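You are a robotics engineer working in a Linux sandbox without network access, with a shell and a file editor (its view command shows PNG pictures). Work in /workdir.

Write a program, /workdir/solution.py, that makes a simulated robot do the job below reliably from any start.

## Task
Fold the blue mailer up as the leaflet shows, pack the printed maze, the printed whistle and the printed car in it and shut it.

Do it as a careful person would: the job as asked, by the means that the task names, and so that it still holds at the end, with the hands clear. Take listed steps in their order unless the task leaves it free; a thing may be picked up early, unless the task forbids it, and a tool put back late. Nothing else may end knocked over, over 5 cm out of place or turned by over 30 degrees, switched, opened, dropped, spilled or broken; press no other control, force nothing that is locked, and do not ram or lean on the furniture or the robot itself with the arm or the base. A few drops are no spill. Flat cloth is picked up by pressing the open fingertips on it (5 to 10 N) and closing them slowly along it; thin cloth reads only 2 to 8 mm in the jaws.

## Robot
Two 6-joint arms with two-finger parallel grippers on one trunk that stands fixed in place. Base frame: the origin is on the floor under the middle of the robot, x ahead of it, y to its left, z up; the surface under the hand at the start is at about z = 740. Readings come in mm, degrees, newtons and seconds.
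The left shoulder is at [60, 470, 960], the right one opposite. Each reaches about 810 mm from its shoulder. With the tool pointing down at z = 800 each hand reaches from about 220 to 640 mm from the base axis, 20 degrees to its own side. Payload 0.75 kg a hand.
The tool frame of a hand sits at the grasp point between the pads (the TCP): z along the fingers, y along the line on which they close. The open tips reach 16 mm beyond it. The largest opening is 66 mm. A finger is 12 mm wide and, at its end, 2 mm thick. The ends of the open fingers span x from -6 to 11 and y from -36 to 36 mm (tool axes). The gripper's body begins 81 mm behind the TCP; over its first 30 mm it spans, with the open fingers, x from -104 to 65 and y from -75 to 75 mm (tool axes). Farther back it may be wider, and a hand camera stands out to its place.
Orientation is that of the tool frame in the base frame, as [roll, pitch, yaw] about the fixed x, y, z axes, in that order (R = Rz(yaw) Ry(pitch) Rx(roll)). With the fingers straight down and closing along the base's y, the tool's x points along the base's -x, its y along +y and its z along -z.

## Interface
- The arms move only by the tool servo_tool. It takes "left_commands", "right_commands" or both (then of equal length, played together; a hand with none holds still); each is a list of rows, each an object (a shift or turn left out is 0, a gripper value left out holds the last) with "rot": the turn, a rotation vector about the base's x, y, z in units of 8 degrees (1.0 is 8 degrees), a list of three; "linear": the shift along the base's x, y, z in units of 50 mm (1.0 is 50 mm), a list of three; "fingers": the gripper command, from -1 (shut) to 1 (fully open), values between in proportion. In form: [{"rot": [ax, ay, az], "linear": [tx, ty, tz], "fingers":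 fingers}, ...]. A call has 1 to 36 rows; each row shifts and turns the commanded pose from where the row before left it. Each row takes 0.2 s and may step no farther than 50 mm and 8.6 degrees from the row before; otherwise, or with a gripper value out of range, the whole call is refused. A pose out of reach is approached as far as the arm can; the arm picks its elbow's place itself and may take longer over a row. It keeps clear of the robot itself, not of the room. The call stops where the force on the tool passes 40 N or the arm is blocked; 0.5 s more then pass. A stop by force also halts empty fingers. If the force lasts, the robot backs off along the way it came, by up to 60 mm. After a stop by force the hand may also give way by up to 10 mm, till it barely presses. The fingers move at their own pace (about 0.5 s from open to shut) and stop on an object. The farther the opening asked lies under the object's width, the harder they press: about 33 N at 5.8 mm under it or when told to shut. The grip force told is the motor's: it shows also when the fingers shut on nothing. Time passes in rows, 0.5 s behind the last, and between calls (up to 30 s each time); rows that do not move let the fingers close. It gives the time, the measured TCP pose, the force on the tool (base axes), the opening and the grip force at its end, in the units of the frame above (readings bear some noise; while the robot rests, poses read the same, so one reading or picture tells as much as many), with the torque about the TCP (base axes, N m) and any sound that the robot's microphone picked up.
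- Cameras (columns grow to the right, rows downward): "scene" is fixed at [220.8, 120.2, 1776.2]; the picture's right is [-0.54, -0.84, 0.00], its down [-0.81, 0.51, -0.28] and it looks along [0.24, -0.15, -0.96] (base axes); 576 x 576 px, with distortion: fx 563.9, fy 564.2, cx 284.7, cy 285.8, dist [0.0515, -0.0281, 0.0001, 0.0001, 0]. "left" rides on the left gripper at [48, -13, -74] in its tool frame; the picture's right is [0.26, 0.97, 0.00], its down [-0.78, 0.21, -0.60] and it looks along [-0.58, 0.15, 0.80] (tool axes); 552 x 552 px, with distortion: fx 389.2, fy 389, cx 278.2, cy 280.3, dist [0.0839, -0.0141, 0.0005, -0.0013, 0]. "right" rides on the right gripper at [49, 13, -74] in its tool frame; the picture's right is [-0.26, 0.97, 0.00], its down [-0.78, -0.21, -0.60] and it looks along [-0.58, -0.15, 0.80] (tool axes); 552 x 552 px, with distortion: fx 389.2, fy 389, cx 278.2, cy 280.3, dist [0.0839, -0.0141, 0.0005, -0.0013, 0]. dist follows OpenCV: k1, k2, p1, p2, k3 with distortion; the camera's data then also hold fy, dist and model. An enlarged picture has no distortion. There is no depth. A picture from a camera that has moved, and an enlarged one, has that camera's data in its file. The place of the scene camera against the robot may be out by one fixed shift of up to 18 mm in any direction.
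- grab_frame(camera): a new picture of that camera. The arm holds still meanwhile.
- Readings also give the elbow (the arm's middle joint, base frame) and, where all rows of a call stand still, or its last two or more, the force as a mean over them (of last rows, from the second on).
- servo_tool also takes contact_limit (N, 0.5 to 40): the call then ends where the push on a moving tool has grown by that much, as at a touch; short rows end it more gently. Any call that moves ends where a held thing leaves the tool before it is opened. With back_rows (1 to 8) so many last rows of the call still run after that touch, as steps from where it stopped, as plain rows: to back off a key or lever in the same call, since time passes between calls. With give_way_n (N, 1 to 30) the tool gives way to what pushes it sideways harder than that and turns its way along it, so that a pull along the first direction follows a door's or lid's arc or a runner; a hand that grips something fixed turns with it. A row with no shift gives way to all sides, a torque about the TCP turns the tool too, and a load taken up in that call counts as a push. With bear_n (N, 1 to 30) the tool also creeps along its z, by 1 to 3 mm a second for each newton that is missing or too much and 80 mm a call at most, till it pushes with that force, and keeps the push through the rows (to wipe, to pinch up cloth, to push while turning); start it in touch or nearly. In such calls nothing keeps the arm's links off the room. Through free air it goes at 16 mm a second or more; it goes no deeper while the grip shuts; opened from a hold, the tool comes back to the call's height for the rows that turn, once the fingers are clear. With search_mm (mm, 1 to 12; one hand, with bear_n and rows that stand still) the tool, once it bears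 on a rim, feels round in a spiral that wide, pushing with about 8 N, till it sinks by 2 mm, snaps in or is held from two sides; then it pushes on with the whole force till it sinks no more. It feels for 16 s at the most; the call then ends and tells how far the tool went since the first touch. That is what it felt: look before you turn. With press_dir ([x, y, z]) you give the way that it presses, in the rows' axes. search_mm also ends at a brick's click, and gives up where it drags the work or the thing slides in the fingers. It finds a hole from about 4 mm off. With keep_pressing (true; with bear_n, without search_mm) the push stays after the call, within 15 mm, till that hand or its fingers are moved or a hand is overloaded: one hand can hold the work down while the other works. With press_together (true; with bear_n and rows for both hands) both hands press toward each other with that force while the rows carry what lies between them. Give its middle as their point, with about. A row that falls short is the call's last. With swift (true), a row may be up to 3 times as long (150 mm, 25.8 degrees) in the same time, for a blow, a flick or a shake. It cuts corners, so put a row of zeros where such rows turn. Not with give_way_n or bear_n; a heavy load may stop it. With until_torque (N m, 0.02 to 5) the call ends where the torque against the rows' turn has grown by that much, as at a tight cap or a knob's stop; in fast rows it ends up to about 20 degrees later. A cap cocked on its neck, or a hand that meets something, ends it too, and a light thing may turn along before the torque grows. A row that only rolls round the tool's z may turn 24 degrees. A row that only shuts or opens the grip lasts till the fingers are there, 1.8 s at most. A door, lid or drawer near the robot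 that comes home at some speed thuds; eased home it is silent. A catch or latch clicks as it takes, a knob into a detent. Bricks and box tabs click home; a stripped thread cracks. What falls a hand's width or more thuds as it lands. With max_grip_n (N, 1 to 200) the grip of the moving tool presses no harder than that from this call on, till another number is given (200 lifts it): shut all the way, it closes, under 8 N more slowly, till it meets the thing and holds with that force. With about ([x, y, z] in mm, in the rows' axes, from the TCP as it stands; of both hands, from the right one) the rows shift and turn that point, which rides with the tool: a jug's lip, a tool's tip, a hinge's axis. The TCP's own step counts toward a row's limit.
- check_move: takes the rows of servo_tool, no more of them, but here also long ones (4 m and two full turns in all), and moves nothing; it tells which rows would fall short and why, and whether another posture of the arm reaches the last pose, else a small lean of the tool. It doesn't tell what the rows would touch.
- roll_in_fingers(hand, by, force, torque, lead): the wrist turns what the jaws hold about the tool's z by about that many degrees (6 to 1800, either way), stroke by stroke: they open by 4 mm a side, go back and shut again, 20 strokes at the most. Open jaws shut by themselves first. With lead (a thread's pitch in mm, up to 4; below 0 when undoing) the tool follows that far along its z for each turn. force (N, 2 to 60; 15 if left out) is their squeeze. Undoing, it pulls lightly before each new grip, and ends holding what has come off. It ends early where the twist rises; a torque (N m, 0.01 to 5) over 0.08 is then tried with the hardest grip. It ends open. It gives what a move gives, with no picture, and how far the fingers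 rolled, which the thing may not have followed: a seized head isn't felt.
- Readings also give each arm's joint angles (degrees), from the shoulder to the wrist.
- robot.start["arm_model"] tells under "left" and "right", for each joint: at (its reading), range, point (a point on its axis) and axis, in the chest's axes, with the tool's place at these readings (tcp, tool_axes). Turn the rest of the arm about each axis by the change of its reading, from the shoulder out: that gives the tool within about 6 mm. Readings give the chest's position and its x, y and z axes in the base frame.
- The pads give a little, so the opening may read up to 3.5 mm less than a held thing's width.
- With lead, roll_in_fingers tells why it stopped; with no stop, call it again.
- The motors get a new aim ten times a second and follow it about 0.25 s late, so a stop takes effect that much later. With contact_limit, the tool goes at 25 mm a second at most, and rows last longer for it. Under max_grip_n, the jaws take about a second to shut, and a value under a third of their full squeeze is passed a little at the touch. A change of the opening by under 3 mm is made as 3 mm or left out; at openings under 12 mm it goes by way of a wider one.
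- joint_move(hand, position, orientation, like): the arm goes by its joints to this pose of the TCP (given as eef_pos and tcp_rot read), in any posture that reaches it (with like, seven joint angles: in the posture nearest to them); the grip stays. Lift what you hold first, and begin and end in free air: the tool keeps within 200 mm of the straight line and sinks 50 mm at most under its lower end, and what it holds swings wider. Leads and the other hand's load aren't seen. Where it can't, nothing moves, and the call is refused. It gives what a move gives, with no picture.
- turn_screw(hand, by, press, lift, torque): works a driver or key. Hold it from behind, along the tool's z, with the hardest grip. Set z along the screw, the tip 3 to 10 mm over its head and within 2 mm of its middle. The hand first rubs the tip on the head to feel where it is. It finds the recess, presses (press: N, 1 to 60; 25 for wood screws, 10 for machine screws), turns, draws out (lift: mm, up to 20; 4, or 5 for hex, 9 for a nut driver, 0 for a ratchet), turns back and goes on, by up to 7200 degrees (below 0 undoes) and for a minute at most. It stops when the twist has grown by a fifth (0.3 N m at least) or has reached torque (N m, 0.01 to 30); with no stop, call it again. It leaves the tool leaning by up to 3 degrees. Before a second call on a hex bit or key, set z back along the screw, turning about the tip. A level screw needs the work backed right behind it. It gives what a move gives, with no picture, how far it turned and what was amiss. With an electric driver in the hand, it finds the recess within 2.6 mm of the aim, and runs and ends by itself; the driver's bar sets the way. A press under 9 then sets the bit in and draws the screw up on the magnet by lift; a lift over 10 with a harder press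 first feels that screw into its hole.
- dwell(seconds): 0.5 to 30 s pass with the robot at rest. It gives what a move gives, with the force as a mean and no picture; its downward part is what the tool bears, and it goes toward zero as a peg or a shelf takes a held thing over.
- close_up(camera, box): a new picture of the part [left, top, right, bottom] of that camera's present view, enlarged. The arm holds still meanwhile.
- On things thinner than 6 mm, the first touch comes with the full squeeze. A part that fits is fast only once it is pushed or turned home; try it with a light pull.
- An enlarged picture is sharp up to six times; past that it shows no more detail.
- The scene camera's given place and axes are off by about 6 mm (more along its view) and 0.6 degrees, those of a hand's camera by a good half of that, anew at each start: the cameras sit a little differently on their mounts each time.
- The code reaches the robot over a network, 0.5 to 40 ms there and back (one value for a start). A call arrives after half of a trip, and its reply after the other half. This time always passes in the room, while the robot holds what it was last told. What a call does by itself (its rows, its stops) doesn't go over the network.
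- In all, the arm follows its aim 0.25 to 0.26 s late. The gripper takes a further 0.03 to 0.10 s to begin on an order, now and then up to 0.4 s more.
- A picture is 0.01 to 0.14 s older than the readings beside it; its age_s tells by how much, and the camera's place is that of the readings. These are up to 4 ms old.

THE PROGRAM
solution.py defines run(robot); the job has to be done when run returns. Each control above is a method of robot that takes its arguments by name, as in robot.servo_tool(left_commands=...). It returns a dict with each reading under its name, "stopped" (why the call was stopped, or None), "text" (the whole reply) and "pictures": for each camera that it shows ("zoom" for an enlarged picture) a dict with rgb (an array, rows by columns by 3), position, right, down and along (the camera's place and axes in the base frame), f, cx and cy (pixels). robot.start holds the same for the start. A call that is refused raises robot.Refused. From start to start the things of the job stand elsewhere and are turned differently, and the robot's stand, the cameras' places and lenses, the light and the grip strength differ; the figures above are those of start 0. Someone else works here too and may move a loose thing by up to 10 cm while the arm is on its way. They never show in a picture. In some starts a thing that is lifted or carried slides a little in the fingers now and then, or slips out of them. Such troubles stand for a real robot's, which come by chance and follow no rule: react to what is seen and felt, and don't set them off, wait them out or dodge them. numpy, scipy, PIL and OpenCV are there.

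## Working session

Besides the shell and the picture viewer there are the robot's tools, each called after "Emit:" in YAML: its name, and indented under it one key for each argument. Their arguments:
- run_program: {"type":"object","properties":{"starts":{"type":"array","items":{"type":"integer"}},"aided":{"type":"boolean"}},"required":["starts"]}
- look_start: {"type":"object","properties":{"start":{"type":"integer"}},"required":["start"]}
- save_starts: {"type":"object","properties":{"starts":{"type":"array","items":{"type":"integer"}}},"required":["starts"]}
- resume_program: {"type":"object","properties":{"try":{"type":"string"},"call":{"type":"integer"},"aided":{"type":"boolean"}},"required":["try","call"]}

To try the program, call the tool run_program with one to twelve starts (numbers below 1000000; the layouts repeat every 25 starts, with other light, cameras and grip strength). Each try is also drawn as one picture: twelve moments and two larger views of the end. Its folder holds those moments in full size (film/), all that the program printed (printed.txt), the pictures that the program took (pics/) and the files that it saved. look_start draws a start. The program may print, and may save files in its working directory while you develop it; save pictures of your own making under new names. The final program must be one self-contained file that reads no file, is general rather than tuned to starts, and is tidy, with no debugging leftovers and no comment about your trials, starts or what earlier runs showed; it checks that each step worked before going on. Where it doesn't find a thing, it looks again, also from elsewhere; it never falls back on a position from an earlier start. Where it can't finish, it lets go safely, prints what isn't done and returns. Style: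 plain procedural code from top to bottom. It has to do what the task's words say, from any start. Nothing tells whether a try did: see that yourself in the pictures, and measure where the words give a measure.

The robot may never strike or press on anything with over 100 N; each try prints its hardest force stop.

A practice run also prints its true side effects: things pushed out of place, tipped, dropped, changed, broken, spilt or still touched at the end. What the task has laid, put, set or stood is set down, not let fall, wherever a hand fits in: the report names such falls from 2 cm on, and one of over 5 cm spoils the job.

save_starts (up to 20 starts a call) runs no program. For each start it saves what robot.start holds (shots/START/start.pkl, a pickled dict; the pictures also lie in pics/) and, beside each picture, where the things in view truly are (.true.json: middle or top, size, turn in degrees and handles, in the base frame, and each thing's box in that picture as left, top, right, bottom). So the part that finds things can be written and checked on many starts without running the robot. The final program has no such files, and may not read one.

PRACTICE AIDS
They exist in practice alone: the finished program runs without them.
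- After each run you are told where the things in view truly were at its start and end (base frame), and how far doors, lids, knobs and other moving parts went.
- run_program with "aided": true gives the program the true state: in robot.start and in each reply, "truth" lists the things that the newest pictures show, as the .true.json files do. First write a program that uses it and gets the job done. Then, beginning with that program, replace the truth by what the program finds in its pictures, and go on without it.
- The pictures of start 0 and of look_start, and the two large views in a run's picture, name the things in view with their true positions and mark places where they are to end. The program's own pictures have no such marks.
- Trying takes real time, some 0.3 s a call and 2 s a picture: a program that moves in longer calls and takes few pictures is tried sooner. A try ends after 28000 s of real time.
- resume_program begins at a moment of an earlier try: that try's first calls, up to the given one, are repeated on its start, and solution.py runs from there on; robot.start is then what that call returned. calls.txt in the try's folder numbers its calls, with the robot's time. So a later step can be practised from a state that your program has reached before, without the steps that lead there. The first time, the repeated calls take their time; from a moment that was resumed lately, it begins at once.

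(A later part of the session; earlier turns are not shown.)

```bash
cd /workdir && cat src/3_vision.py
```

```text
# ---------------------------------------------------------------- seeing the mailer

def camera_pose(picture):
    return pose(np.stack([picture['right'], picture['down'], picture['along']], 1), picture['position'])


def make_view(picture, camera):
    """A picture with its camera's pose, its tone (0 on wood, 1 on blue card) and a mask of the grey robot."""
    rgb = cv2.GaussianBlur(picture['rgb'].astype(np.float32), (0, 0), 0.7)
    blueness = (rgb[..., 2] - rgb[..., 0]) / (rgb[..., 2] + rgb[..., 0] + 12)
    card = np.median(np.r_[blueness[blueness > 0.15], [0.35] * 500])
    wood = np.median(np.r_[blueness[(blueness < -0.18) & (rgb[..., 0] > 90)], [-0.33] * 500])
    tone = np.clip((blueness - wood) / (card - wood), 0, 1)
    grey = ((tone > 0.17) & (tone < 0.62)).astype(np.uint8)
    robot = cv2.dilate(cv2.morphologyEx(grey, cv2.MORPH_OPEN, np.ones((9, 9))), np.ones((7, 7)))
    lens = np.array([[picture['f'], 0, picture['cx']], [0, picture.get('fy', picture['f']), picture['cy']], [0, 0, 1]])
    return SimpleNamespace(rgb=rgb, tone=tone, robot=robot, camera=camera, lens=lens,
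                           dist=np.array(picture.get('dist', np.zeros(5)), float))


def hand_view(hand):
    picture = call('grab_frame', camera=hand)['pictures'][hand]
    q = inverse(hand, read_pose(hand))
    view = make_view(picture, forward(hand, q + S.offsets[hand] - S.slack[hand] * S.drift[hand]) @ S.mount[hand])
    view.q, view.drift = q, S.drift[hand]
    return view


def scene_view():
    picture = call('grab_frame', camera='scene')['pictures']['scene']
    return make_view(picture, camera_pose(picture))


def project(view, points, camera=None):
    camera = view.camera if camera is None else camera
    local = (points - camera[:3, 3]) @ camera[:3, :3]
    xy = local[..., :2] / np.maximum(local[..., 2:], 1)
    square = np.minimum((xy ** 2).sum(-1, keepdims=True), 2)
    xy = xy * (1 + view.dist[0] * square + view.dist[1] * square ** 2) + (
        2 * xy * (xy @ view.dist[[3, 2]])[..., None] + square * view.dist[[3, 2]])
    return xy * view.lens.diagonal()[:2] + view.lens[:2, 2]


def sample(image, pixels, outside=0):
    return map_coordinates(image, [pixels[..., 1], pixels[..., 0]], order=1, cval=outside)


def distance_to_card(eye, points, frames):
    """How far from the eye the rays through the points first meet card."""
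    origin = np.einsum('kj,kji->ki', eye - frames[:, :3, 3], frames[:, :3, :3])[:, None]
    rays = unit(points - eye) @ frames[:, :3, :3]
    length = -origin[..., 2] / (rays[..., 2] + 1e-9)
    met = (panel_at(origin + length[..., None] * rays) == np.arange(len(frames))[:, None]) & (length > 0)
    return np.where(met, length, np.inf).min(0, initial=np.inf)


def visible_edges(view, frames, names=NAMES):
    """Where the picture should turn from blue to not blue: at the outline and beside the brown cut edges."""
    chosen = np.isin(EDGE_PANEL, [NAMES.index(name) for name in names])
    owner, eye = EDGE_PANEL[chosen], view.camera[:3, 3]
    middle = place_points(frames, owner, EDGE_POINT[chosen])
    outward = place_points(frames, owner, EDGE_NORMAL[chosen], True)
    to_eye, face = unit(eye - middle), frames[owner, :3, 2]
    side = np.sign((face * to_eye).sum(1))[:, None]
    across = np.cross(np.cross(face, outward), to_eye)
    weight, facing = norm(across, axis=1), (outward * to_eye).sum(1)
    across = unit(across) * np.sign((across * (outward * abs((face * to_eye).sum(1))[:, None]
                                               - side * face * facing[:, None])).sum(1))[:, None]
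    near, far = middle + side * face * CARD / 2, middle - side * face * CARD / 2
    stripe = EDGE_CUT[chosen] & (facing > 0.35 * weight)
    inside = distance_to_card(eye, near - 2.5 * across, frames)
    beyond = distance_to_card(eye, np.where(facing[:, None] > 0, far, near) + 3 * across, frames)
    reach = norm(eye - middle, axis=1)
    seen = (inside > reach - 4) & ((middle - eye) @ view.camera[:3, 2] > 40) & (weight > 0.3)
    use = np.r_[seen & np.isfinite(inside) & (stripe | np.isinf(beyond)),
                seen & stripe & np.isfinite(beyond) & (beyond > reach + 4)]
    points, across = np.r_[near, far][use], np.r_[across, -across][use]
    pixels = project(view, points)
    along = project(view, points + np.cross(across, unit(eye - points))) - pixels
    normals = unit(along[:, ::-1] * [1, -1])
    normals *= np.sign(((project(view, points + across) - pixels) * normals).sum(1))[:, None]
    local = np.r_[EDGE_POINT[chosen] + side * Z * CARD / 2, EDGE_POINT[chosen] - side * Z * CARD / 2][use]
    return SimpleNamespace(owner=np.r_[owner, owner][use], local=local, points=points, pixels=pixels,
                           normals=normals, weight=np.r_[weight, weight][use])


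def edge_match(view, pixels, normals, slack):
    """For each expected edge, 1 if one is there within slack pixels, 0 if not; and whether it is in plain view."""
    blurred = view.__dict__.setdefault('blurred', {})
    if slack not in blurred:
        disc = cv2.getStructuringElement(cv2.MORPH_ELLIPSE, (2 * slack - 1, 2 * slack - 1))
        blue = np.clip((view.tone - 0.5) / 0.3, 0, 1)
        blurred[slack] = [cv2.GaussianBlur(image, (0, 0), slack / 3) for image in (blue, 1 - cv2.erode(blue, disc))]
    blue, not_blue = blurred[slack]
    in_view = sample(view.robot, pixels, 1) == 0
    return sample(blue, pixels - slack * normals) * sample(not_blue, pixels) * in_view, in_view


def edge_score(view, edges, slack, pixels=None):
    match, in_view = edge_match(view, edges.pixels if pixels is None else pixels, edges.normals, slack)
    return (match - 0.25 * in_view) @ edges.weight


def slack_pixels(view, box, millimetres):
    return int(np.ceil(1 + millimetres * view.lens[0, 0] / norm(view.camera[:3, 3] - box[:3, 3])))


def search_place(views, box, angles, names, span, twist, step):
    """The box pose, up to span mm and twist degrees from the given one, whose edges fit the pictures best."""
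    shifts = np.mgrid[-span:span + 1:step, -span:span + 1:step, 0:1].reshape(3, -1).T
    yaws = np.arange(-twist, twist + 0.1, step / 3)
    scores = np.zeros((len(yaws), len(shifts)))
    for view in views:
        edges = visible_edges(view, panel_frames(box, angles), names)
        every = slice(None, None, 1 + len(edges.points) * scores.size // 4000000)
        edges = SimpleNamespace(**{key: value[every] for key, value in vars(edges).items()})
        for row, yaw in zip(scores, yaws):
            points = (edges.points - box[:3, 3]) @ turn(yaw * Z).T + box[:3, 3]
            row += edge_score(view, edges, slack_pixels(view, box, 0.8 * step), project(view, points + shifts[:, None]))
    row, column = np.unravel_index(scores.argmax(), scores.shape)
    return shift(shifts[column]) @ box @ flat_pose(0, 0, yaws[row], 0)


def search_angle(views, box, angles, name, low, high):
    """The fold angle between low and high whose edges fit the pictures best."""
    values = np.arange(low, high + 0.1, 1.5 if name in ('back', 'lid') else 2.5)
    scores = [sum(edge_score(view, visible_edges(view, frames, carried_by(name)), slack_pixels(view, box, 2.5))
                  for view in views)
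              for frames in (panel_frames(box, {**angles, name: value}) for value in values)]
    return values[np.argmax(scores - 0.02 * abs(values - angles[name]))]


def locate_edges(image, pixels, normals, reach):
    """The steepest fall of the image along each normal: where it is and how steep."""
    steps = np.arange(-reach - 1, reach + 1.01, 0.25)
    profile = sample(image, pixels[:, None] + steps[:, None] * normals[:, None], np.nan)
    fall = np.nan_to_num(profile[:, :-8] - profile[:, 8:])
    best = (fall * (1 - 0.3 * (steps[4:-4] / reach) ** 2)).argmax(1)
    inner = (best > 0) & (best < fall.shape[1] - 1)
    return pixels + steps[best + 4, None] * normals, fall[np.arange(len(best)), best] * inner


def measured_edges(view, frames, reach):
    """The expected edges that the picture shows, with the pixels at which it shows them."""
    edges = visible_edges(view, frames)
    edges.pixels, fall = locate_edges(view.tone, edges.pixels, edges.normals, reach)
    good = (fall > 0.22) & (sample(view.robot, edges.pixels, 1) == 0) & (
        sample(view.tone, edges.pixels - 2 * edges.normals) > 0.7)
    return SimpleNamespace(**{key: value[good] for key, value in vars(edges).items()})


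def edge_errors(view, edges, points, camera=None):
    return ((project(view, points, camera) - edges.pixels) * edges.normals).sum(1) * edges.weight


def refine(views, box, angles):
    """Fit the box pose and all fold angles to the edges; each camera may be a little out of place."""
    first = np.array([angles[name] for name in NAMES[1:]])
    spread = np.r_[4, 4, 1.5, np.where(abs(first) < 4, 1.0, 3.0), [0.3] * 3 * len(views)]

    def state(x):
        return box @ flat_pose(*x[:3], 0), dict(zip(NAMES[1:], first + x[3:len(NAMES) + 2]))

    def errors(x):
        frames = panel_frames(*state(x))
        return np.concatenate([edge_errors(view, edges, place_points(frames, edges.owner, edges.local) + misplaced)
                               for view, edges, misplaced in zip(views, found, x[len(NAMES) + 2:].reshape(-1, 3))])

    x = np.zeros(len(spread))
    for reach in (8, 5, 3):
        found = [measured_edges(view, panel_frames(*state(x)), reach) for view in views]
        x = least_squares(lambda x: np.r_[soften(errors(x), reach / 4) / 2, x / spread], x, max_nfev=8).x
    return state(x)


def soften(errors, scale):
    """Errors whose squares grow only slowly beyond scale, so that stray edges count little."""
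    return np.sign(errors) * scale * np.sqrt(np.log1p((errors / scale) ** 2))


def fit_quality(views, box, angles, names=NAMES):
    """The share of the expected edges that the pictures show, and how many were expected."""
    shown = expected = 0
    for view in views:
        edges = visible_edges(view, panel_frames(box, angles), names)
        match, in_view = edge_match(view, edges.pixels, edges.normals, slack_pixels(view, box, 2))
        shown, expected = shown + (match > 0.3).sum(), expected + in_view.sum()
    return shown / (expected + 5), expected


def track(views, ranges):
    """Update the box pose and the fold angles. ranges: panels that may have moved much, and between which angles."""
    moved = [n for name in ranges for n in carried_by(name)]
    steady = [name for name in NAMES if name not in moved]
    for searches in ([(12, 4, 3)], [(120, 32, 8), (9, 4, 3)]):
        box, angles = S.box, dict(S.angles)
        for search in searches:
            box = search_place(views, box, angles, steady, *search)
        for name, (low, high) in ranges.items():
            angles[name] = search_angle(views, box, angles, name, low, high)
        box, angles = refine(views, box, angles)
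        share, expected = fit_quality(views, box, angles)
        if share > 0.6 and expected > 30:
            S.box, S.angles = box, angles
            return True
    return False


def view_pose(hand, target, leaning, distance):
    """The hand pose from which its camera sees the target above the fingers."""
    rotation = tilt(hand, *leaning)
    sight = apply(S.mount[hand], distance * unit([0, -0.22, 1]))
    return pose(rotation, target - rotation @ sight)


WATCH = [((10, 0, 225), 330), ((60, 5, 85), 360)]  # from the front corner and from the side: leaning, distance


def look(hand, ranges=None, place=(10, 30, 30)):
    """See how the mailer stands, with one hand's camera from two places; if in doubt, look from elsewhere too."""
    views = []
    for farther in (0, 70):
        target = apply(S.box, np.multiply(place, [1, SIDE[hand], 1]))
        stops = [view_pose(hand, target, leaning, distance + farther) for leaning, distance in WATCH]
        tree = obstacles(hand)
        for stop in sorted(stops, key=lambda stop: gap(S.goal[hand], stop)[1]):
            for aside in range(0, 200, 20):
                if clearance(hand, shift(aside * SIDE[hand] * V) @ stop, OPEN, tree) > 25:
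                    fly(hand, shift(aside * SIDE[hand] * V) @ stop, OPEN)
                    views.append(hand_view(hand))
                    break
        if track(views, ranges or {}):
            return
    raise Setback('the mailer is not where it was')


# ---------------------------------------------------------------- calibration on the flat blank

FINGER_LINES = np.array([[(8.5, 1.1, -0.1), (14.5, 14.4, -30.1)], [(6.1, -0.1, -1.6), (-4.9, 0.1, -2.5)],
                         [(-0.5, -0.25, -0.3), (-11.1, 2.7, -30.3)]])  # the outline of a finger near its tip
FINGER_INWARD = np.array([(-1, 0, 0), (0, 1, -1), (1, 1, 0)])
CALIBRATION_VIEWS = [((0, 0, 180), 330), ((25, -15, 235), 250), ((45, 5, 170), 240), ((15, 15, 120), 330),
                     ((65, 0, 90), 250), ((30, 30, 45), 330), ((50, 15, 0), 250), ((10, 20, -10), 240)]


def find_blank():
    """Find the flat blank in the scene picture; failing that, from above with the hands too."""
    views = [scene_view()]
    for hand in (None, 'right', 'left'):
        if hand:
            jump(hand, view_pose(hand, np.array([340, 40 * SIDE[hand] - 60, TABLE]), (10, 0, 200), 480))
            views.append(hand_view(hand))
            jump(hand, rest_pose(hand))
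        for view in views:
            for yaw in (0, -40, 40):
                box = search_place([view], flat_pose(310, -100, yaw), S.angles, NAMES, 180, 24, 9)
                box = search_place([view], box, S.angles, NAMES, 9, 4, 3)
                fit = locate_camera(view, box)
                if fit and fit.share > 0.75 and fit.count > 150:
                    S.box = box
                    return
    raise GiveUp('the flat mailer was not found')


def locate_camera(view, box):
    """The camera's pose in the frame of the flat blank and its weight, or None if too little of the blank shows."""
    given, frames = view.camera, panel_frames(box, S.angles)
    x = np.zeros(6)
    for reach in (14, 8, 5, 3):
        edges = measured_edges(view, frames, reach)
        result = least_squares(lambda x: np.r_[
            soften(edge_errors(view, edges, edges.points, given @ small_pose(x)), reach / 4), x[:3] / 25, x[3:] / 6], x)
        x = result.x
        view.camera = given @ small_pose(x)
    share, expected = fit_quality([view], box, S.angles)
    found, view.camera = view.camera, given
    if share < 0.6 or expected < 40:
        return None
    spread = inv(result.jac.T @ result.jac) + np.diag([0.5] * 3 + [0.07] * 3) ** 2
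    return SimpleNamespace(camera=inv(box) @ found, weight=np.linalg.cholesky(inv(spread)).T,
                           share=share, count=len(edges.points))


def finger_edges(views, mount):
    """Points on the outline of the open fingers, and where the pictures show them."""
    view, colour = views[0], np.mean([abs(view.rgb[..., 2] - view.rgb[..., 0]) for view in views], 0)
    shares = np.linspace(0.15, 0.85, 8)[:, None, None]
    points = (FINGER_LINES[:, 0] + shares * (FINGER_LINES[:, 1] - FINGER_LINES[:, 0])).reshape(-1, 3) + OPEN / 2 * V
    points, along, inward = (np.r_[rows, rows * [1, -1, 1]] for rows in (
        points, np.tile(FINGER_LINES[:, 1] - FINGER_LINES[:, 0], (8, 1)), np.tile(FINGER_INWARD, (8, 1))))
    pixels = project(view, points, mount)
    normals = unit((project(view, points + along / 100, mount) - pixels)[:, ::-1] * [1, -1])
    normals *= np.sign(((project(view, points + inward / 10, mount) - pixels) * normals).sum(1))[:, None]
    pixels, fall = locate_edges(colour, pixels, normals, 14)
    return SimpleNamespace(points=points, pixels=pixels, normals=normals, weight=1.0 * (fall > 8))


def solve_calibration(sightings):
    """Joint offsets, joint slack, camera mounts and the blank's pose that explain all sightings together."""
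    spread = np.r_[np.tile([3] * 6 + [0.03, 0.03, 0.08, 0.08, 0.08, 0.25] + [3.5, 3.5, 5, 0.4, 0.4, 0.4], 2), 20, 20, 3]
    given, box, fingers = dict(S.mount), S.box, {}

    def errors(x):
        rows = [x / spread]
        to_box = inv(box @ flat_pose(*x[36:], 0))
        for hand, values in zip(SIDE, x[:36].reshape(2, 18)):
            mount = given[hand] @ small_pose(values[12:])
            for view, fit in sightings[hand]:
                error = inv(fit.camera) @ to_box @ forward(hand, view.q + values[:6] - values[6:12] * view.drift) @ mount
                rows.append(soften(fit.weight @ np.r_[error[:3, 3], turn_vector(error[:3, :3])], 3))
            if fingers:
                rows.append(soften(edge_errors(sightings[hand][0][0], fingers[hand], fingers[hand].points, mount), 2) / 3)
        return np.concatenate(rows)

    x = np.zeros(len(spread))
    for _ in range(3):
        x = least_squares(errors, x, x_scale=spread, max_nfev=25).x
        misfit = np.mean(abs(errors(x)[len(x):]))
        for hand, values in zip(SIDE, x[:36].reshape(2, 18)):
            S.offsets[hand], S.slack[hand], S.mount[hand] = values[:6], values[6:12], given[hand] @ small_pose(values[12:])
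            fingers[hand] = finger_edges([view for view, _ in sightings[hand]], S.mount[hand])
    S.box = box @ flat_pose(*x[36:], 0)
    return misfit


def sight_blank(hand, leaning, distance):
    """One calibration picture, from as near to the wanted place as the arm gets."""
    middle, tree = apply(S.box, 50 * U), obstacles(hand)
    for aside, ahead in sorted(((aside, ahead) for aside in range(40, 200, 20) for ahead in (0, 40, 80)), key=sum):
        tips = view_pose(hand, middle + [ahead, aside * SIDE[hand], 0], leaning, distance)
        if reachable(hand, tips, 8) and clearance(hand, tips, OPEN, tree) >= 40:
            fly(hand, tips, OPEN)
            view = hand_view(hand)
            box = search_place([view], S.box, S.angles, NAMES, 60, 12, 6)
            fit = locate_camera(view, box)
            return [(view, fit)] if fit else []
    return []


def calibrate():
    """The arms' readings are degrees off; find by how much from pictures of the blank, whose shape is known."""
    for _ in range(3):
        find_blank()
        sightings = {}
        for hand in SIDE:
            sightings[hand] = [sighting for view in CALIBRATION_VIEWS for sighting in sight_blank(hand, *view)]
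            park(hand)
        if min(len(found) for found in sightings.values()) >= 5:
            misfit = solve_calibration(sightings)
            for hand in SIDE:
                S.goal[hand] = true_pose(hand)
            if misfit < 1.2:
                return
    raise GiveUp('the arms could not be calibrated')
```

```bash
cd /workdir && cat src/4_fold.py
```

```text
# ---------------------------------------------------------------- holding and sliding the mailer

# Where a hand presses the mailer on the table: place, leaning, jaws, force. The open ones straddle the front wall.
HOLDS = {
    'lid': ((190, 55, CARD), (30, 0, 90), 0, 18),
    'floor': ((-28, 45, CARD), (28, 0, 90), 0, 18),
    'inner wall': ((0, 205, CARD), (15, 0, 180), 0, 15),
    'mid floor': ((0, 32, CARD), (32, 5, -20), 0, 25),
    'outer wall': ((30, 150, CARD), (30, 0, 180), 0, 24),
    'tray': ((-48, 45, CARD), (8, -5, 102), OPEN, 24),
    'under tuck': ((-74, 20, CARD), (8, -1, 90), OPEN, 22),
    'wall top': ((-10, 90, HEIGHT + 4), (55, 0, 180), 0, 14),
}


def in_base(hand, direction):
    """A direction in a hand's own box coordinates, in the base frame."""
    return S.box[:3, :3] @ np.multiply(direction, [1, SIDE[hand], 1])


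def touching(tips, width):
    """The pose raised so that the lowest corner of the fingertips is at the height their middle had."""
    return up(tips, 5.5 * abs(tips[2, 0]) + (width / 2 + 1) * abs(tips[2, 1]))


def settle(hand, direction):
    """Take the place where the hand came to rest along a direction as its goal; return how far short that is."""
    short = np.clip(held_back(hand, direction), -2, 7)
    S.goal[hand] = shift(-short * direction) @ S.goal[hand]
    return short


def bear_down(hand, tips, force):
    go(hand, [up(tips, 10)])
    go(hand, [up(tips, -1.5)], 4)
    settle(hand, -Z)
    stay(hand, push=-force * Z)


def let_go():
    if S.holder:
        hand = S.holder
        retreat(hand)
        park(hand)


def hold(hand, name):
    """Press the mailer down with one hand, and see with the other that it has stayed where it was."""
    if (S.holder, S.hold) == (hand, name):
        return
    if S.holder == hand:
        retreat(hand)
    let_go()
    park(OTHER[hand])
    place, leaning, width, force = HOLDS[name]
    tips = touching(at(hand, place, leaning), width)
    entry = [up(tips, 80)]
    if name == 'under tuck':
        entry.insert(0, shift(in_base(hand, (-26, 0, 25))) @ entry[0])
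    fly(hand, entry[0], width)
    S.holder, S.hold = hand, name
    go(hand, entry)
    bear_down(hand, tips, force)
    look(OTHER[hand])


def is_at(goal, distance=8, angle=2.5):
    return all(np.less(gap(S.box, goal), (distance, angle)))


def drag_way(hand, spots, goal):
    """Fingertip poses that take one of the spots along as the mailer slides to the goal."""
    for out in (20, 35):
        for u, w in spots:
            way = [touching(pose(tilt(hand, out, 0, 180), apply(blend(S.box, goal, share), [u, SIDE[hand] * w, CARD])), 0)
                   for share in np.linspace(0, 1, 9)]
            if all(reachable(hand, up(tips, height), 6) and 252 < tips[0, 3] < 520 for tips in way for height in (0, 60)):
                return way
    return None


def drag(goal, spots):
    """Slide the mailer toward the goal with a fingertip of each hand pressed on it."""
    let_go()
    for share in (1, 0.5, 0.25):
        ways = {hand: drag_way(hand, spots, blend(S.box, goal, share)) for hand in SIDE}
        if all(ways.values()) and all(a[1, 3] - b[1, 3] > 135 for a, b in zip(ways['left'], ways['right'])):
            break
    else:
        raise Setback('no spots to drag the mailer by')
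    for hand, way in ways.items():
        fly(hand, up(way[0], 60), 0)
    pushes = {}
    for hand, way in ways.items():
        bear_down(hand, way[0], 7)
        ways[hand] = straight_way(S.goal[hand], [up(tips, S.goal[hand][2, 3] - tips[2, 3]) for tips in way[1:]], 8)
        pushes[hand] = -7 * Z + 5 * unit(way[-1][:3, 3] - way[0][:3, 3])
    S.box = blend(S.box, goal, share)
    for hand in SIDE:
        S.trail[hand] = [up(S.goal[hand], 60)]
    play(ways, pushes=pushes)
    play({hand: straight_way(S.goal[hand], [up(S.goal[hand], 8), up(S.goal[hand], 60)], 12) for hand in SIDE})
    for hand in SIDE:
        S.trail[hand] = []
    park('left')


def pull(goal):
    """Slide the erected tray to the goal, by its left wall."""
    let_go()
    park('right')
    grip = ((-10, 90, HEIGHT - 16), (0, 15, 5))
    tips = at('left', *grip)
    fly('left', back(tips, 60), 40)
    go('left', [tips], 10)
    stay('left', jaws=0)
    S.box, start = goal, S.box
    go('left', [blend(start, goal, share) @ inv(start) @ tips for share in np.linspace(0, 1, 7)[1:]], 8)
    stay('left', jaws=40)
    go('left', [back(S.goal['left'], 60)])


# ---------------------------------------------------------------- the folds
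# A crease keeps about 0.6 of the angle that it is bent to, so each fold goes well past its aim and waits there.

def pry(hand, hinge, outward, length, leaning, top, force):
    """Tip a flap up off the table by pushing a fingertip on its cut edge; the other hand leans against the push."""
    outward, root = in_base(hand, outward), at(hand, hinge, leaning)

    def edge(radius, angle=0, height=0):
        return finger_at(shift(radius * (cos(angle) * outward + sin(angle) * Z) + height * Z) @ root, outward)

    def toward_hinge(tips):
        return force * unit(root[:3, 3] - finger_at(tips, -outward)[:3, 3])

    fly(hand, edge(length + 8, 0, 45), OPEN)
    go(hand, [edge(length + 7, 0, 8)], 12)
    go(hand, [edge(length + 7, 0, -2)], 3)
    root = up(root, settle(hand, -Z) - 2)
    go(hand, [edge(length - 3)], 2, push=-2 * Z)
    length += settle(hand, -outward) - 4
    holder, weight = S.holder, HOLDS[S.hold][3] * Z
    play({hand: [edge(length)] * 2, holder: [S.goal[holder]] * 2},
         pushes={hand: -0.7 * force * outward - 2 * Z, holder: 0.35 * force * outward - weight})
    go(hand, [edge(length, angle, 0.5) for angle in sweep(0, top, 5.5)], 9, push=toward_hinge)
    dwell(6)
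    play({hand: [edge(length + 3, top)], holder: [S.goal[holder]]}, pushes={holder: -weight})
    go(hand, [edge(length + 17, top), edge(length + 30, top, 30)], 8)


def pry_wing():
    hold('left', 'lid')
    pry('right', (195, WING_W, 0), V, 56.5, (8, 0, 180), 42, 8)
    S.angles['right wing'] = 17


def behind_lid(angle, w, radius=130, slope=25, offset=0):
    """The open right hand from the side, its lower finger on the outer face of the back wall and lid."""
    def along(a):
        return cos(a) * U + sin(a) * Z

    rolled = min(angle, 100)
    z = cos(slope) * V - sin(slope) * Z
    y = unit(along(rolled + 90) - z * (along(rolled + 90) @ z))
    x = np.cross(y, z) * -np.sign(np.cross(y, z) @ along(rolled))
    finger = np.array([WALL_U, -w, CARD / 2]) + radius * along(angle) + (offset - 2) * along(angle + 90)
    return S.box @ pose(axes(z, x), finger + OPEN / 2 * y)


def lift_lid():
    """Reach under the raised wing and bend the back wall half way up, so that the lid clears the leaflet."""
    hold('left', 'floor')
    fly('right', behind_lid(0, 165, slope=33, offset=50), OPEN)
    go('right', [behind_lid(0, 160, slope=33, offset=10)], 12)
    go('right', [behind_lid(angle, w, slope=slope, offset=offset) for angle, w, slope, offset in (
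        (0, 135, 33, 8), (0, 115, 33, 7), (4, 105, 33, 0), (8, 95, 33, -3), (14, 85, 28, -6))], 4)
    go('right', [behind_lid(angle, 75) for angle in sweep(14, 90, 5)], 10)
    dwell(15)
    go('right', [behind_lid(angle, 75) for angle in (75, 60, 45)] + [behind_lid(43, 180)], 12)
    S.angles['back'] = 45


def next_peak(name, first, aim):
    """How far to bend a crease: first at the first go, and then farther by what it has stayed short of the aim."""
    S.peaks[name] = first if name not in S.peaks else S.peaks[name] + np.clip((aim - S.angles[name]) / 0.9, 0, 6)
    return S.peaks[name]


def fold_back():
    hold('left', 'inner wall')
    start, peak = S.angles['back'] - 8, next_peak('back', 148, 88)

    def place(angle, w=72):
        return behind_lid(angle, w, np.interp(angle, [50, 100], [130, 88]))

    fly('right', up(place(start, 190), 50), OPEN)
    go('right', [place(start, 180), place(start)], 12)
    go('right', [place(angle) for angle in sweep(start, peak, 5)], 12)
    dwell(25)
    go('right', [behind_lid(angle, 74, 88) for angle in sweep(peak, 82, 14)] + [behind_lid(82, 190, 88)], 12)
    S.angles['back'] = 88


def pry_front():
    hold('left', 'mid floor')
    pry('right', (-WALL_U, 40, 0), -U, HEIGHT, (0, 9, 90), 42, 9)
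    S.angles['front'] = 15


def before_front(angle, w, yaw, width, steepest, away=0):
    """The right hand astride the front wall, its near finger on the outer face just under the edge."""
    lean = np.interp(angle, [30, 100], [10, steepest])
    along, inward = -cos(angle) * U + sin(angle) * Z, sin(angle) * U + cos(angle) * Z
    overlap = -sin(lean + 6) * U + cos(lean + 6) * Z if angle < 84 - lean else along
    finger = np.array([-WALL_U - away, w, CARD / 2]) + HEIGHT * along - CARD / 2 * inward - 14 * overlap
    tips = pose(turn(-lean * V) @ tilt('right', 0, 0, yaw), [finger[0], -w, max(finger[2], 6)])
    return S.box @ finger_at(tips, -U, width)


def bend_front(peak, seconds, rest, **grip):
    start = S.angles['front']
    fly('right', up(before_front(start, away=12, **grip), 55), grip['width'])
    go('right', [before_front(start, away=12, **grip)], 10)
    for first, last in ((start, (start + peak) / 2), ((start + peak) / 2, peak)):
        inward = in_base('right', (sin((first + last) / 2), 0, cos((first + last) / 2)))
        go('right', [before_front(angle, **grip) for angle in sweep(first, last, 5)], 6, push=2.5 * inward)
    if peak > 135:
        stay('right', push=-10 * Z)  # the ears now lie on the side walls and have to give
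    dwell(seconds)
    go('right', [before_front(angle, **grip) for angle in sweep(peak, rest - 11, 6)], 8)
    go('right', [up(before_front(rest - 13, **grip), 55)], 12)
    S.angles['front'] = rest


def lift_front():
    hold('left', 'mid floor')
    bend_front(90, 1, 43, w=52, yaw=90, width=OPEN, steepest=15)


def fold_front():
    hold('left', 'outer wall')
    bend_front(next_peak('front', 150, 89), 25, 88, w=20, yaw=109, width=40, steepest=25)


def fold_ear(hand, end):
    """Sweep an ear in with the shut fingers, low down so that its wall is not tipped back."""
    hold(OTHER[hand], 'outer wall' if hand == 'right' else 'tray')
    name, e = f'{hand} {end} ear', 1 if end == 'back' else -1

    def place(angle, height, away=0):
        if end == 'back':
            leaning = (50, np.interp(angle, [20, 130], [-10, 10]), np.interp(angle, [100, 135], [20, 0]))
        else:
            leaning = (50, np.interp(angle, [110, 150], [10, 3]), 160)
        along, outward = np.array([-e * sin(angle), cos(angle), 0]), np.array([e * cos(angle), sin(angle), 0])
        return at(hand, np.array([e * WALL_U, EAR_W, height]) + 43 * along + (5 + away) * outward, leaning)

    start, peak = S.angles[name] - 6, min(next_peak(name, 148, 88), 156)
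    fly(hand, up(back(place(start, 19, 12), 70), 10), 0)
    go(hand, [place(start, 19, 12)], 12)
    go(hand, [place(angle, np.interp(angle, [60, 148], [19, 17])) for angle in sweep(start, peak, 11)], 6)
    dwell(15)
    go(hand, [place(angle, 17) for angle in sweep(peak, 82, 16)], 8)
    go(hand, [back(place(82, 19, 3), 90)])
    S.angles[name] = 88


def straighten(end):
    """Nudge the front or back wall upright again; folding its ears leaves it leaning out."""
    hold('right', 'tray')
    if end == 'back':
        start, finish = (at('left', (u, 118, 125), (75, -10, 110)) for u in (108, 56))
    else:
        start, finish = (at('left', (u, 62, 45), (10, 20, 150)) for u in (-86, -62))
    fly('left', back(start, 50), 0)
    go('left', [start], 12)
    go('left', [finish], 8 if end == 'back' else 4)
    go('left', [blend(finish, start, 0.6), back(blend(finish, start, 0.6), 60)], 12)
    S.angles[end] = 88


def flatten_wing(hand):
    """Bend a lid wing back out of the way of the side wall that has to pass it."""
    hold(OTHER[hand], 'tray')
    name = hand + ' wing'
    S.peaks[name] = S.peaks.get(name, -21) - 6

    def place(angle, away=0):
        point = apply(panel_frame(name, {name: angle}), [LID_U + 55, SIDE[hand] * (WING_W + 44), 5 + away])
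        return at(hand, point * [1, SIDE[hand], 1], (75, 15, 110))

    start = place(S.angles[name], 15)
    fly(hand, back(start, 50), 0)
    go(hand, [start], 12)
    go(hand, [place(angle) for angle in sweep(S.angles[name], S.peaks[name], 8)], 6)
    dwell(8)
    go(hand, [place(0, 12), back(place(0, 12), 60)], 10)
    S.angles[name] = 0


def pry_side(hand):
    hold(OTHER[hand], 'tray')
    pry(hand, (-10, WALL_W + 65.2, 0), V, 70.9, (8, 0, 180), 40, 9)
    S.angles[hand + ' top'] = 15


def lift_side(hand):
    """Slide the lower finger under the raised inner wall to the outer wall, and bend that half way up."""
    hold(OTHER[hand], 'tray')

    def hook(w, z, slope=35):
        return finger_at(at(hand, (-10, WALL_W + w, z), (90 - slope, 0, 180)), -Z)

    def lifting(angle):
        return hook(57 * cos(angle) + 2.5 * sin(angle), CARD / 2 + 57 * sin(angle) - 2.5 * cos(angle),
                    np.interp(angle, [18, 90], [35, 50]))

    fly(hand, hook(170, 45, 45), OPEN)
    go(hand, [hook(155, 12)], 8)
    go(hand, [hook(w, z) for w, z in ((142, 7), (125, 6), (95, 8), (80, 10), (68, 14), (58, 18))], 4)
    for first, last in ((20, 55), (55, 90)):
        inward = in_base(hand, (0, -sin((first + last) / 2), cos((first + last) / 2)))
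        go(hand, [lifting(angle) for angle in sweep(first, last, 5)], 6, push=2 * inward)
    dwell(15)
    go(hand, [lifting(angle) for angle in sweep(90, 48, 6)], 8)
    go(hand, [back(lifting(48), 90)])
    S.angles[hand + ' outer'] = 50


def roll_side(hand):
    """Push the side up and curl its inner wall over the ears with the inner finger, then pinch the double wall."""
    hold(OTHER[hand], 'tray')
    inward = in_base(hand, -V)

    def inner_finger(w, z, out, width=OPEN):
        yaw = -np.interp(w, [0, 70], [0, 19])
        return finger_at(at(hand, (-10, WALL_W + w, z), (out, 0, yaw)), inward, width)

    def curling(angle, radius):
        return -3 - radius * sin(angle), 66.7 + radius * cos(angle)

    fly(hand, inner_finger(105, 130, 8), OPEN)
    go(hand, [inner_finger(100, 88, 10)], 12)
    go(hand, [inner_finger(w, z, 12) for w, z in ((78, 86), (50, 92), (25, 100), (0, 104))]
       + [inner_finger(*curling(angle, 38 + angle / 9), 12 - angle / 22) for angle in range(15, 91, 15)], 6)
    for angle, out, width in ((105, 8, 56), (120, 8, 50), (135, 8, 42), (150, 8, 32), (162, 3, 23)):
        w, z = curling(angle, 48)
        go(hand, [inner_finger(w - 2, z, out, width)], 4, width)
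    pinched = at(hand, (-10, 90, 27), (0, 0, 0))
    stay(hand, 1, max_grip_n=20)
    go(hand, [blend(S.goal[hand], pinched, share) for share in (0.3, 0.6, 1, 1, 1, 1)], 9, 0)  # rising frees the tabs
    stay(hand, 3)
    shut = opening(hand) < 12
    if shut:
        stay(hand, 3, push=-14 * Z)
    stay(hand, 3, jaws=33 if shut else OPEN, max_grip_n=200)
    go(hand, [up(pinched, 100)])
    S.angles.update({hand + ' ' + part: 90 if shut else 55 for part in ('outer', 'top', 'inner')})


def latch_side(hand, u):
    """Press on the top of a double wall so that its tabs click into the floor."""
    tips = touching(at(hand, (u, 88, HEIGHT + 4), (55, 5, 5)), 0)
    fly(hand, up(tips, 45), 0)
    bear_down(hand, tips, 12)
    retreat(hand)


def fold_tuck():
    """Pinch the tuck flap from the side and roll the hand."""
    hold('left', 'under tuck')

    def grip(angle):
        return S.box @ panel_frame('tuck', {'tuck': angle}) @ pose(axes(V, U), [TUCK_U + 38, -57, 0])

    start, peak = S.angles['tuck'], min(next_peak('tuck', 115, 62), 125)
    fly('right', back(grip(start), 60), 40)
    go('right', [grip(start)], 10)
    stay('right', 4, jaws=0)
    go('right', [grip(angle) for angle in sweep(start, peak, 6)], 25)
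    dwell(3)
    go('right', [grip(angle) for angle in sweep(peak, 0.55 * peak, 6)], 25)
    stay('right', 3, jaws=40)
    go('right', [back(grip(0.55 * peak), 60)])
    S.angles['tuck'] = 0.55 * peak


def fold_wing(hand):
    hold(OTHER[hand], 'under tuck')
    name = hand + ' wing'

    def place(angle, away=0):
        point = apply(panel_frame(name, {name: angle}), [LID_U + 50, SIDE[hand] * (WING_W + 44), -5 - away])
        return at(hand, point * [1, SIDE[hand], 1], (70, np.interp(angle, [0, 160], [10, 25]), 0))

    start, peak = S.angles[name] - 15, min(next_peak(name, 160, 94), 168)
    fly(hand, back(place(start, 5), 70), 0)
    go(hand, [place(start, 5)], 12)
    go(hand, [place(angle) for angle in sweep(start, peak, 8)], 7)
    dwell(15)
    go(hand, [place(angle) for angle in sweep(peak, 85, 12)], 9)
    go(hand, [back(place(85), 70)])
    S.angles[name] = 94


def over_lid(angle, radius, width, near, finger):
    """The right hand with its near or far finger at an angle and radius from the lid's hinge."""
    hinge = apply(panel_frame('back'), LID_U * U)
    tips = at('right', hinge + radius * np.array([-sin(angle), 0, cos(angle)]), (15, near, 90))
    return finger_at(tips, in_base('right', finger * U), width)


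def close_lid():
    """Take the corner of lid and tuck between the fingers, which keeps the tuck bent, and swing it into the box."""
    hold('left', 'wall top')

    def guiding(angle):
        return over_lid(angle, 107, 44, np.interp(angle, [21, 87], [0, 25]), -1)

    start = S.angles['back'] + S.angles['lid'] - 67
    fly('right', up(guiding(start), 65), 44)
    go('right', [up(guiding(start), 30)], 12)
    go('right', [guiding(start)] + [guiding(angle) for angle in sweep(start, 86, 4.5)], 5)
    go('right', [pressing_lid(71)] * 3, 5, OPEN)
    press_lid(71)


def pressing_lid(angle):
    return over_lid(angle - 1.5, 76, OPEN, np.interp(angle, [70, 90], [25, 10]), 1)


def press_lid(start):
    go('right', [pressing_lid(angle) for angle in sweep(start, 90, 3)], 4)
    stay('right', push=-6 * Z)
    dwell(20)
    go('right', [up(pressing_lid(90), 70)], 8)
    S.angles.update(lid=91, tuck=88)
```

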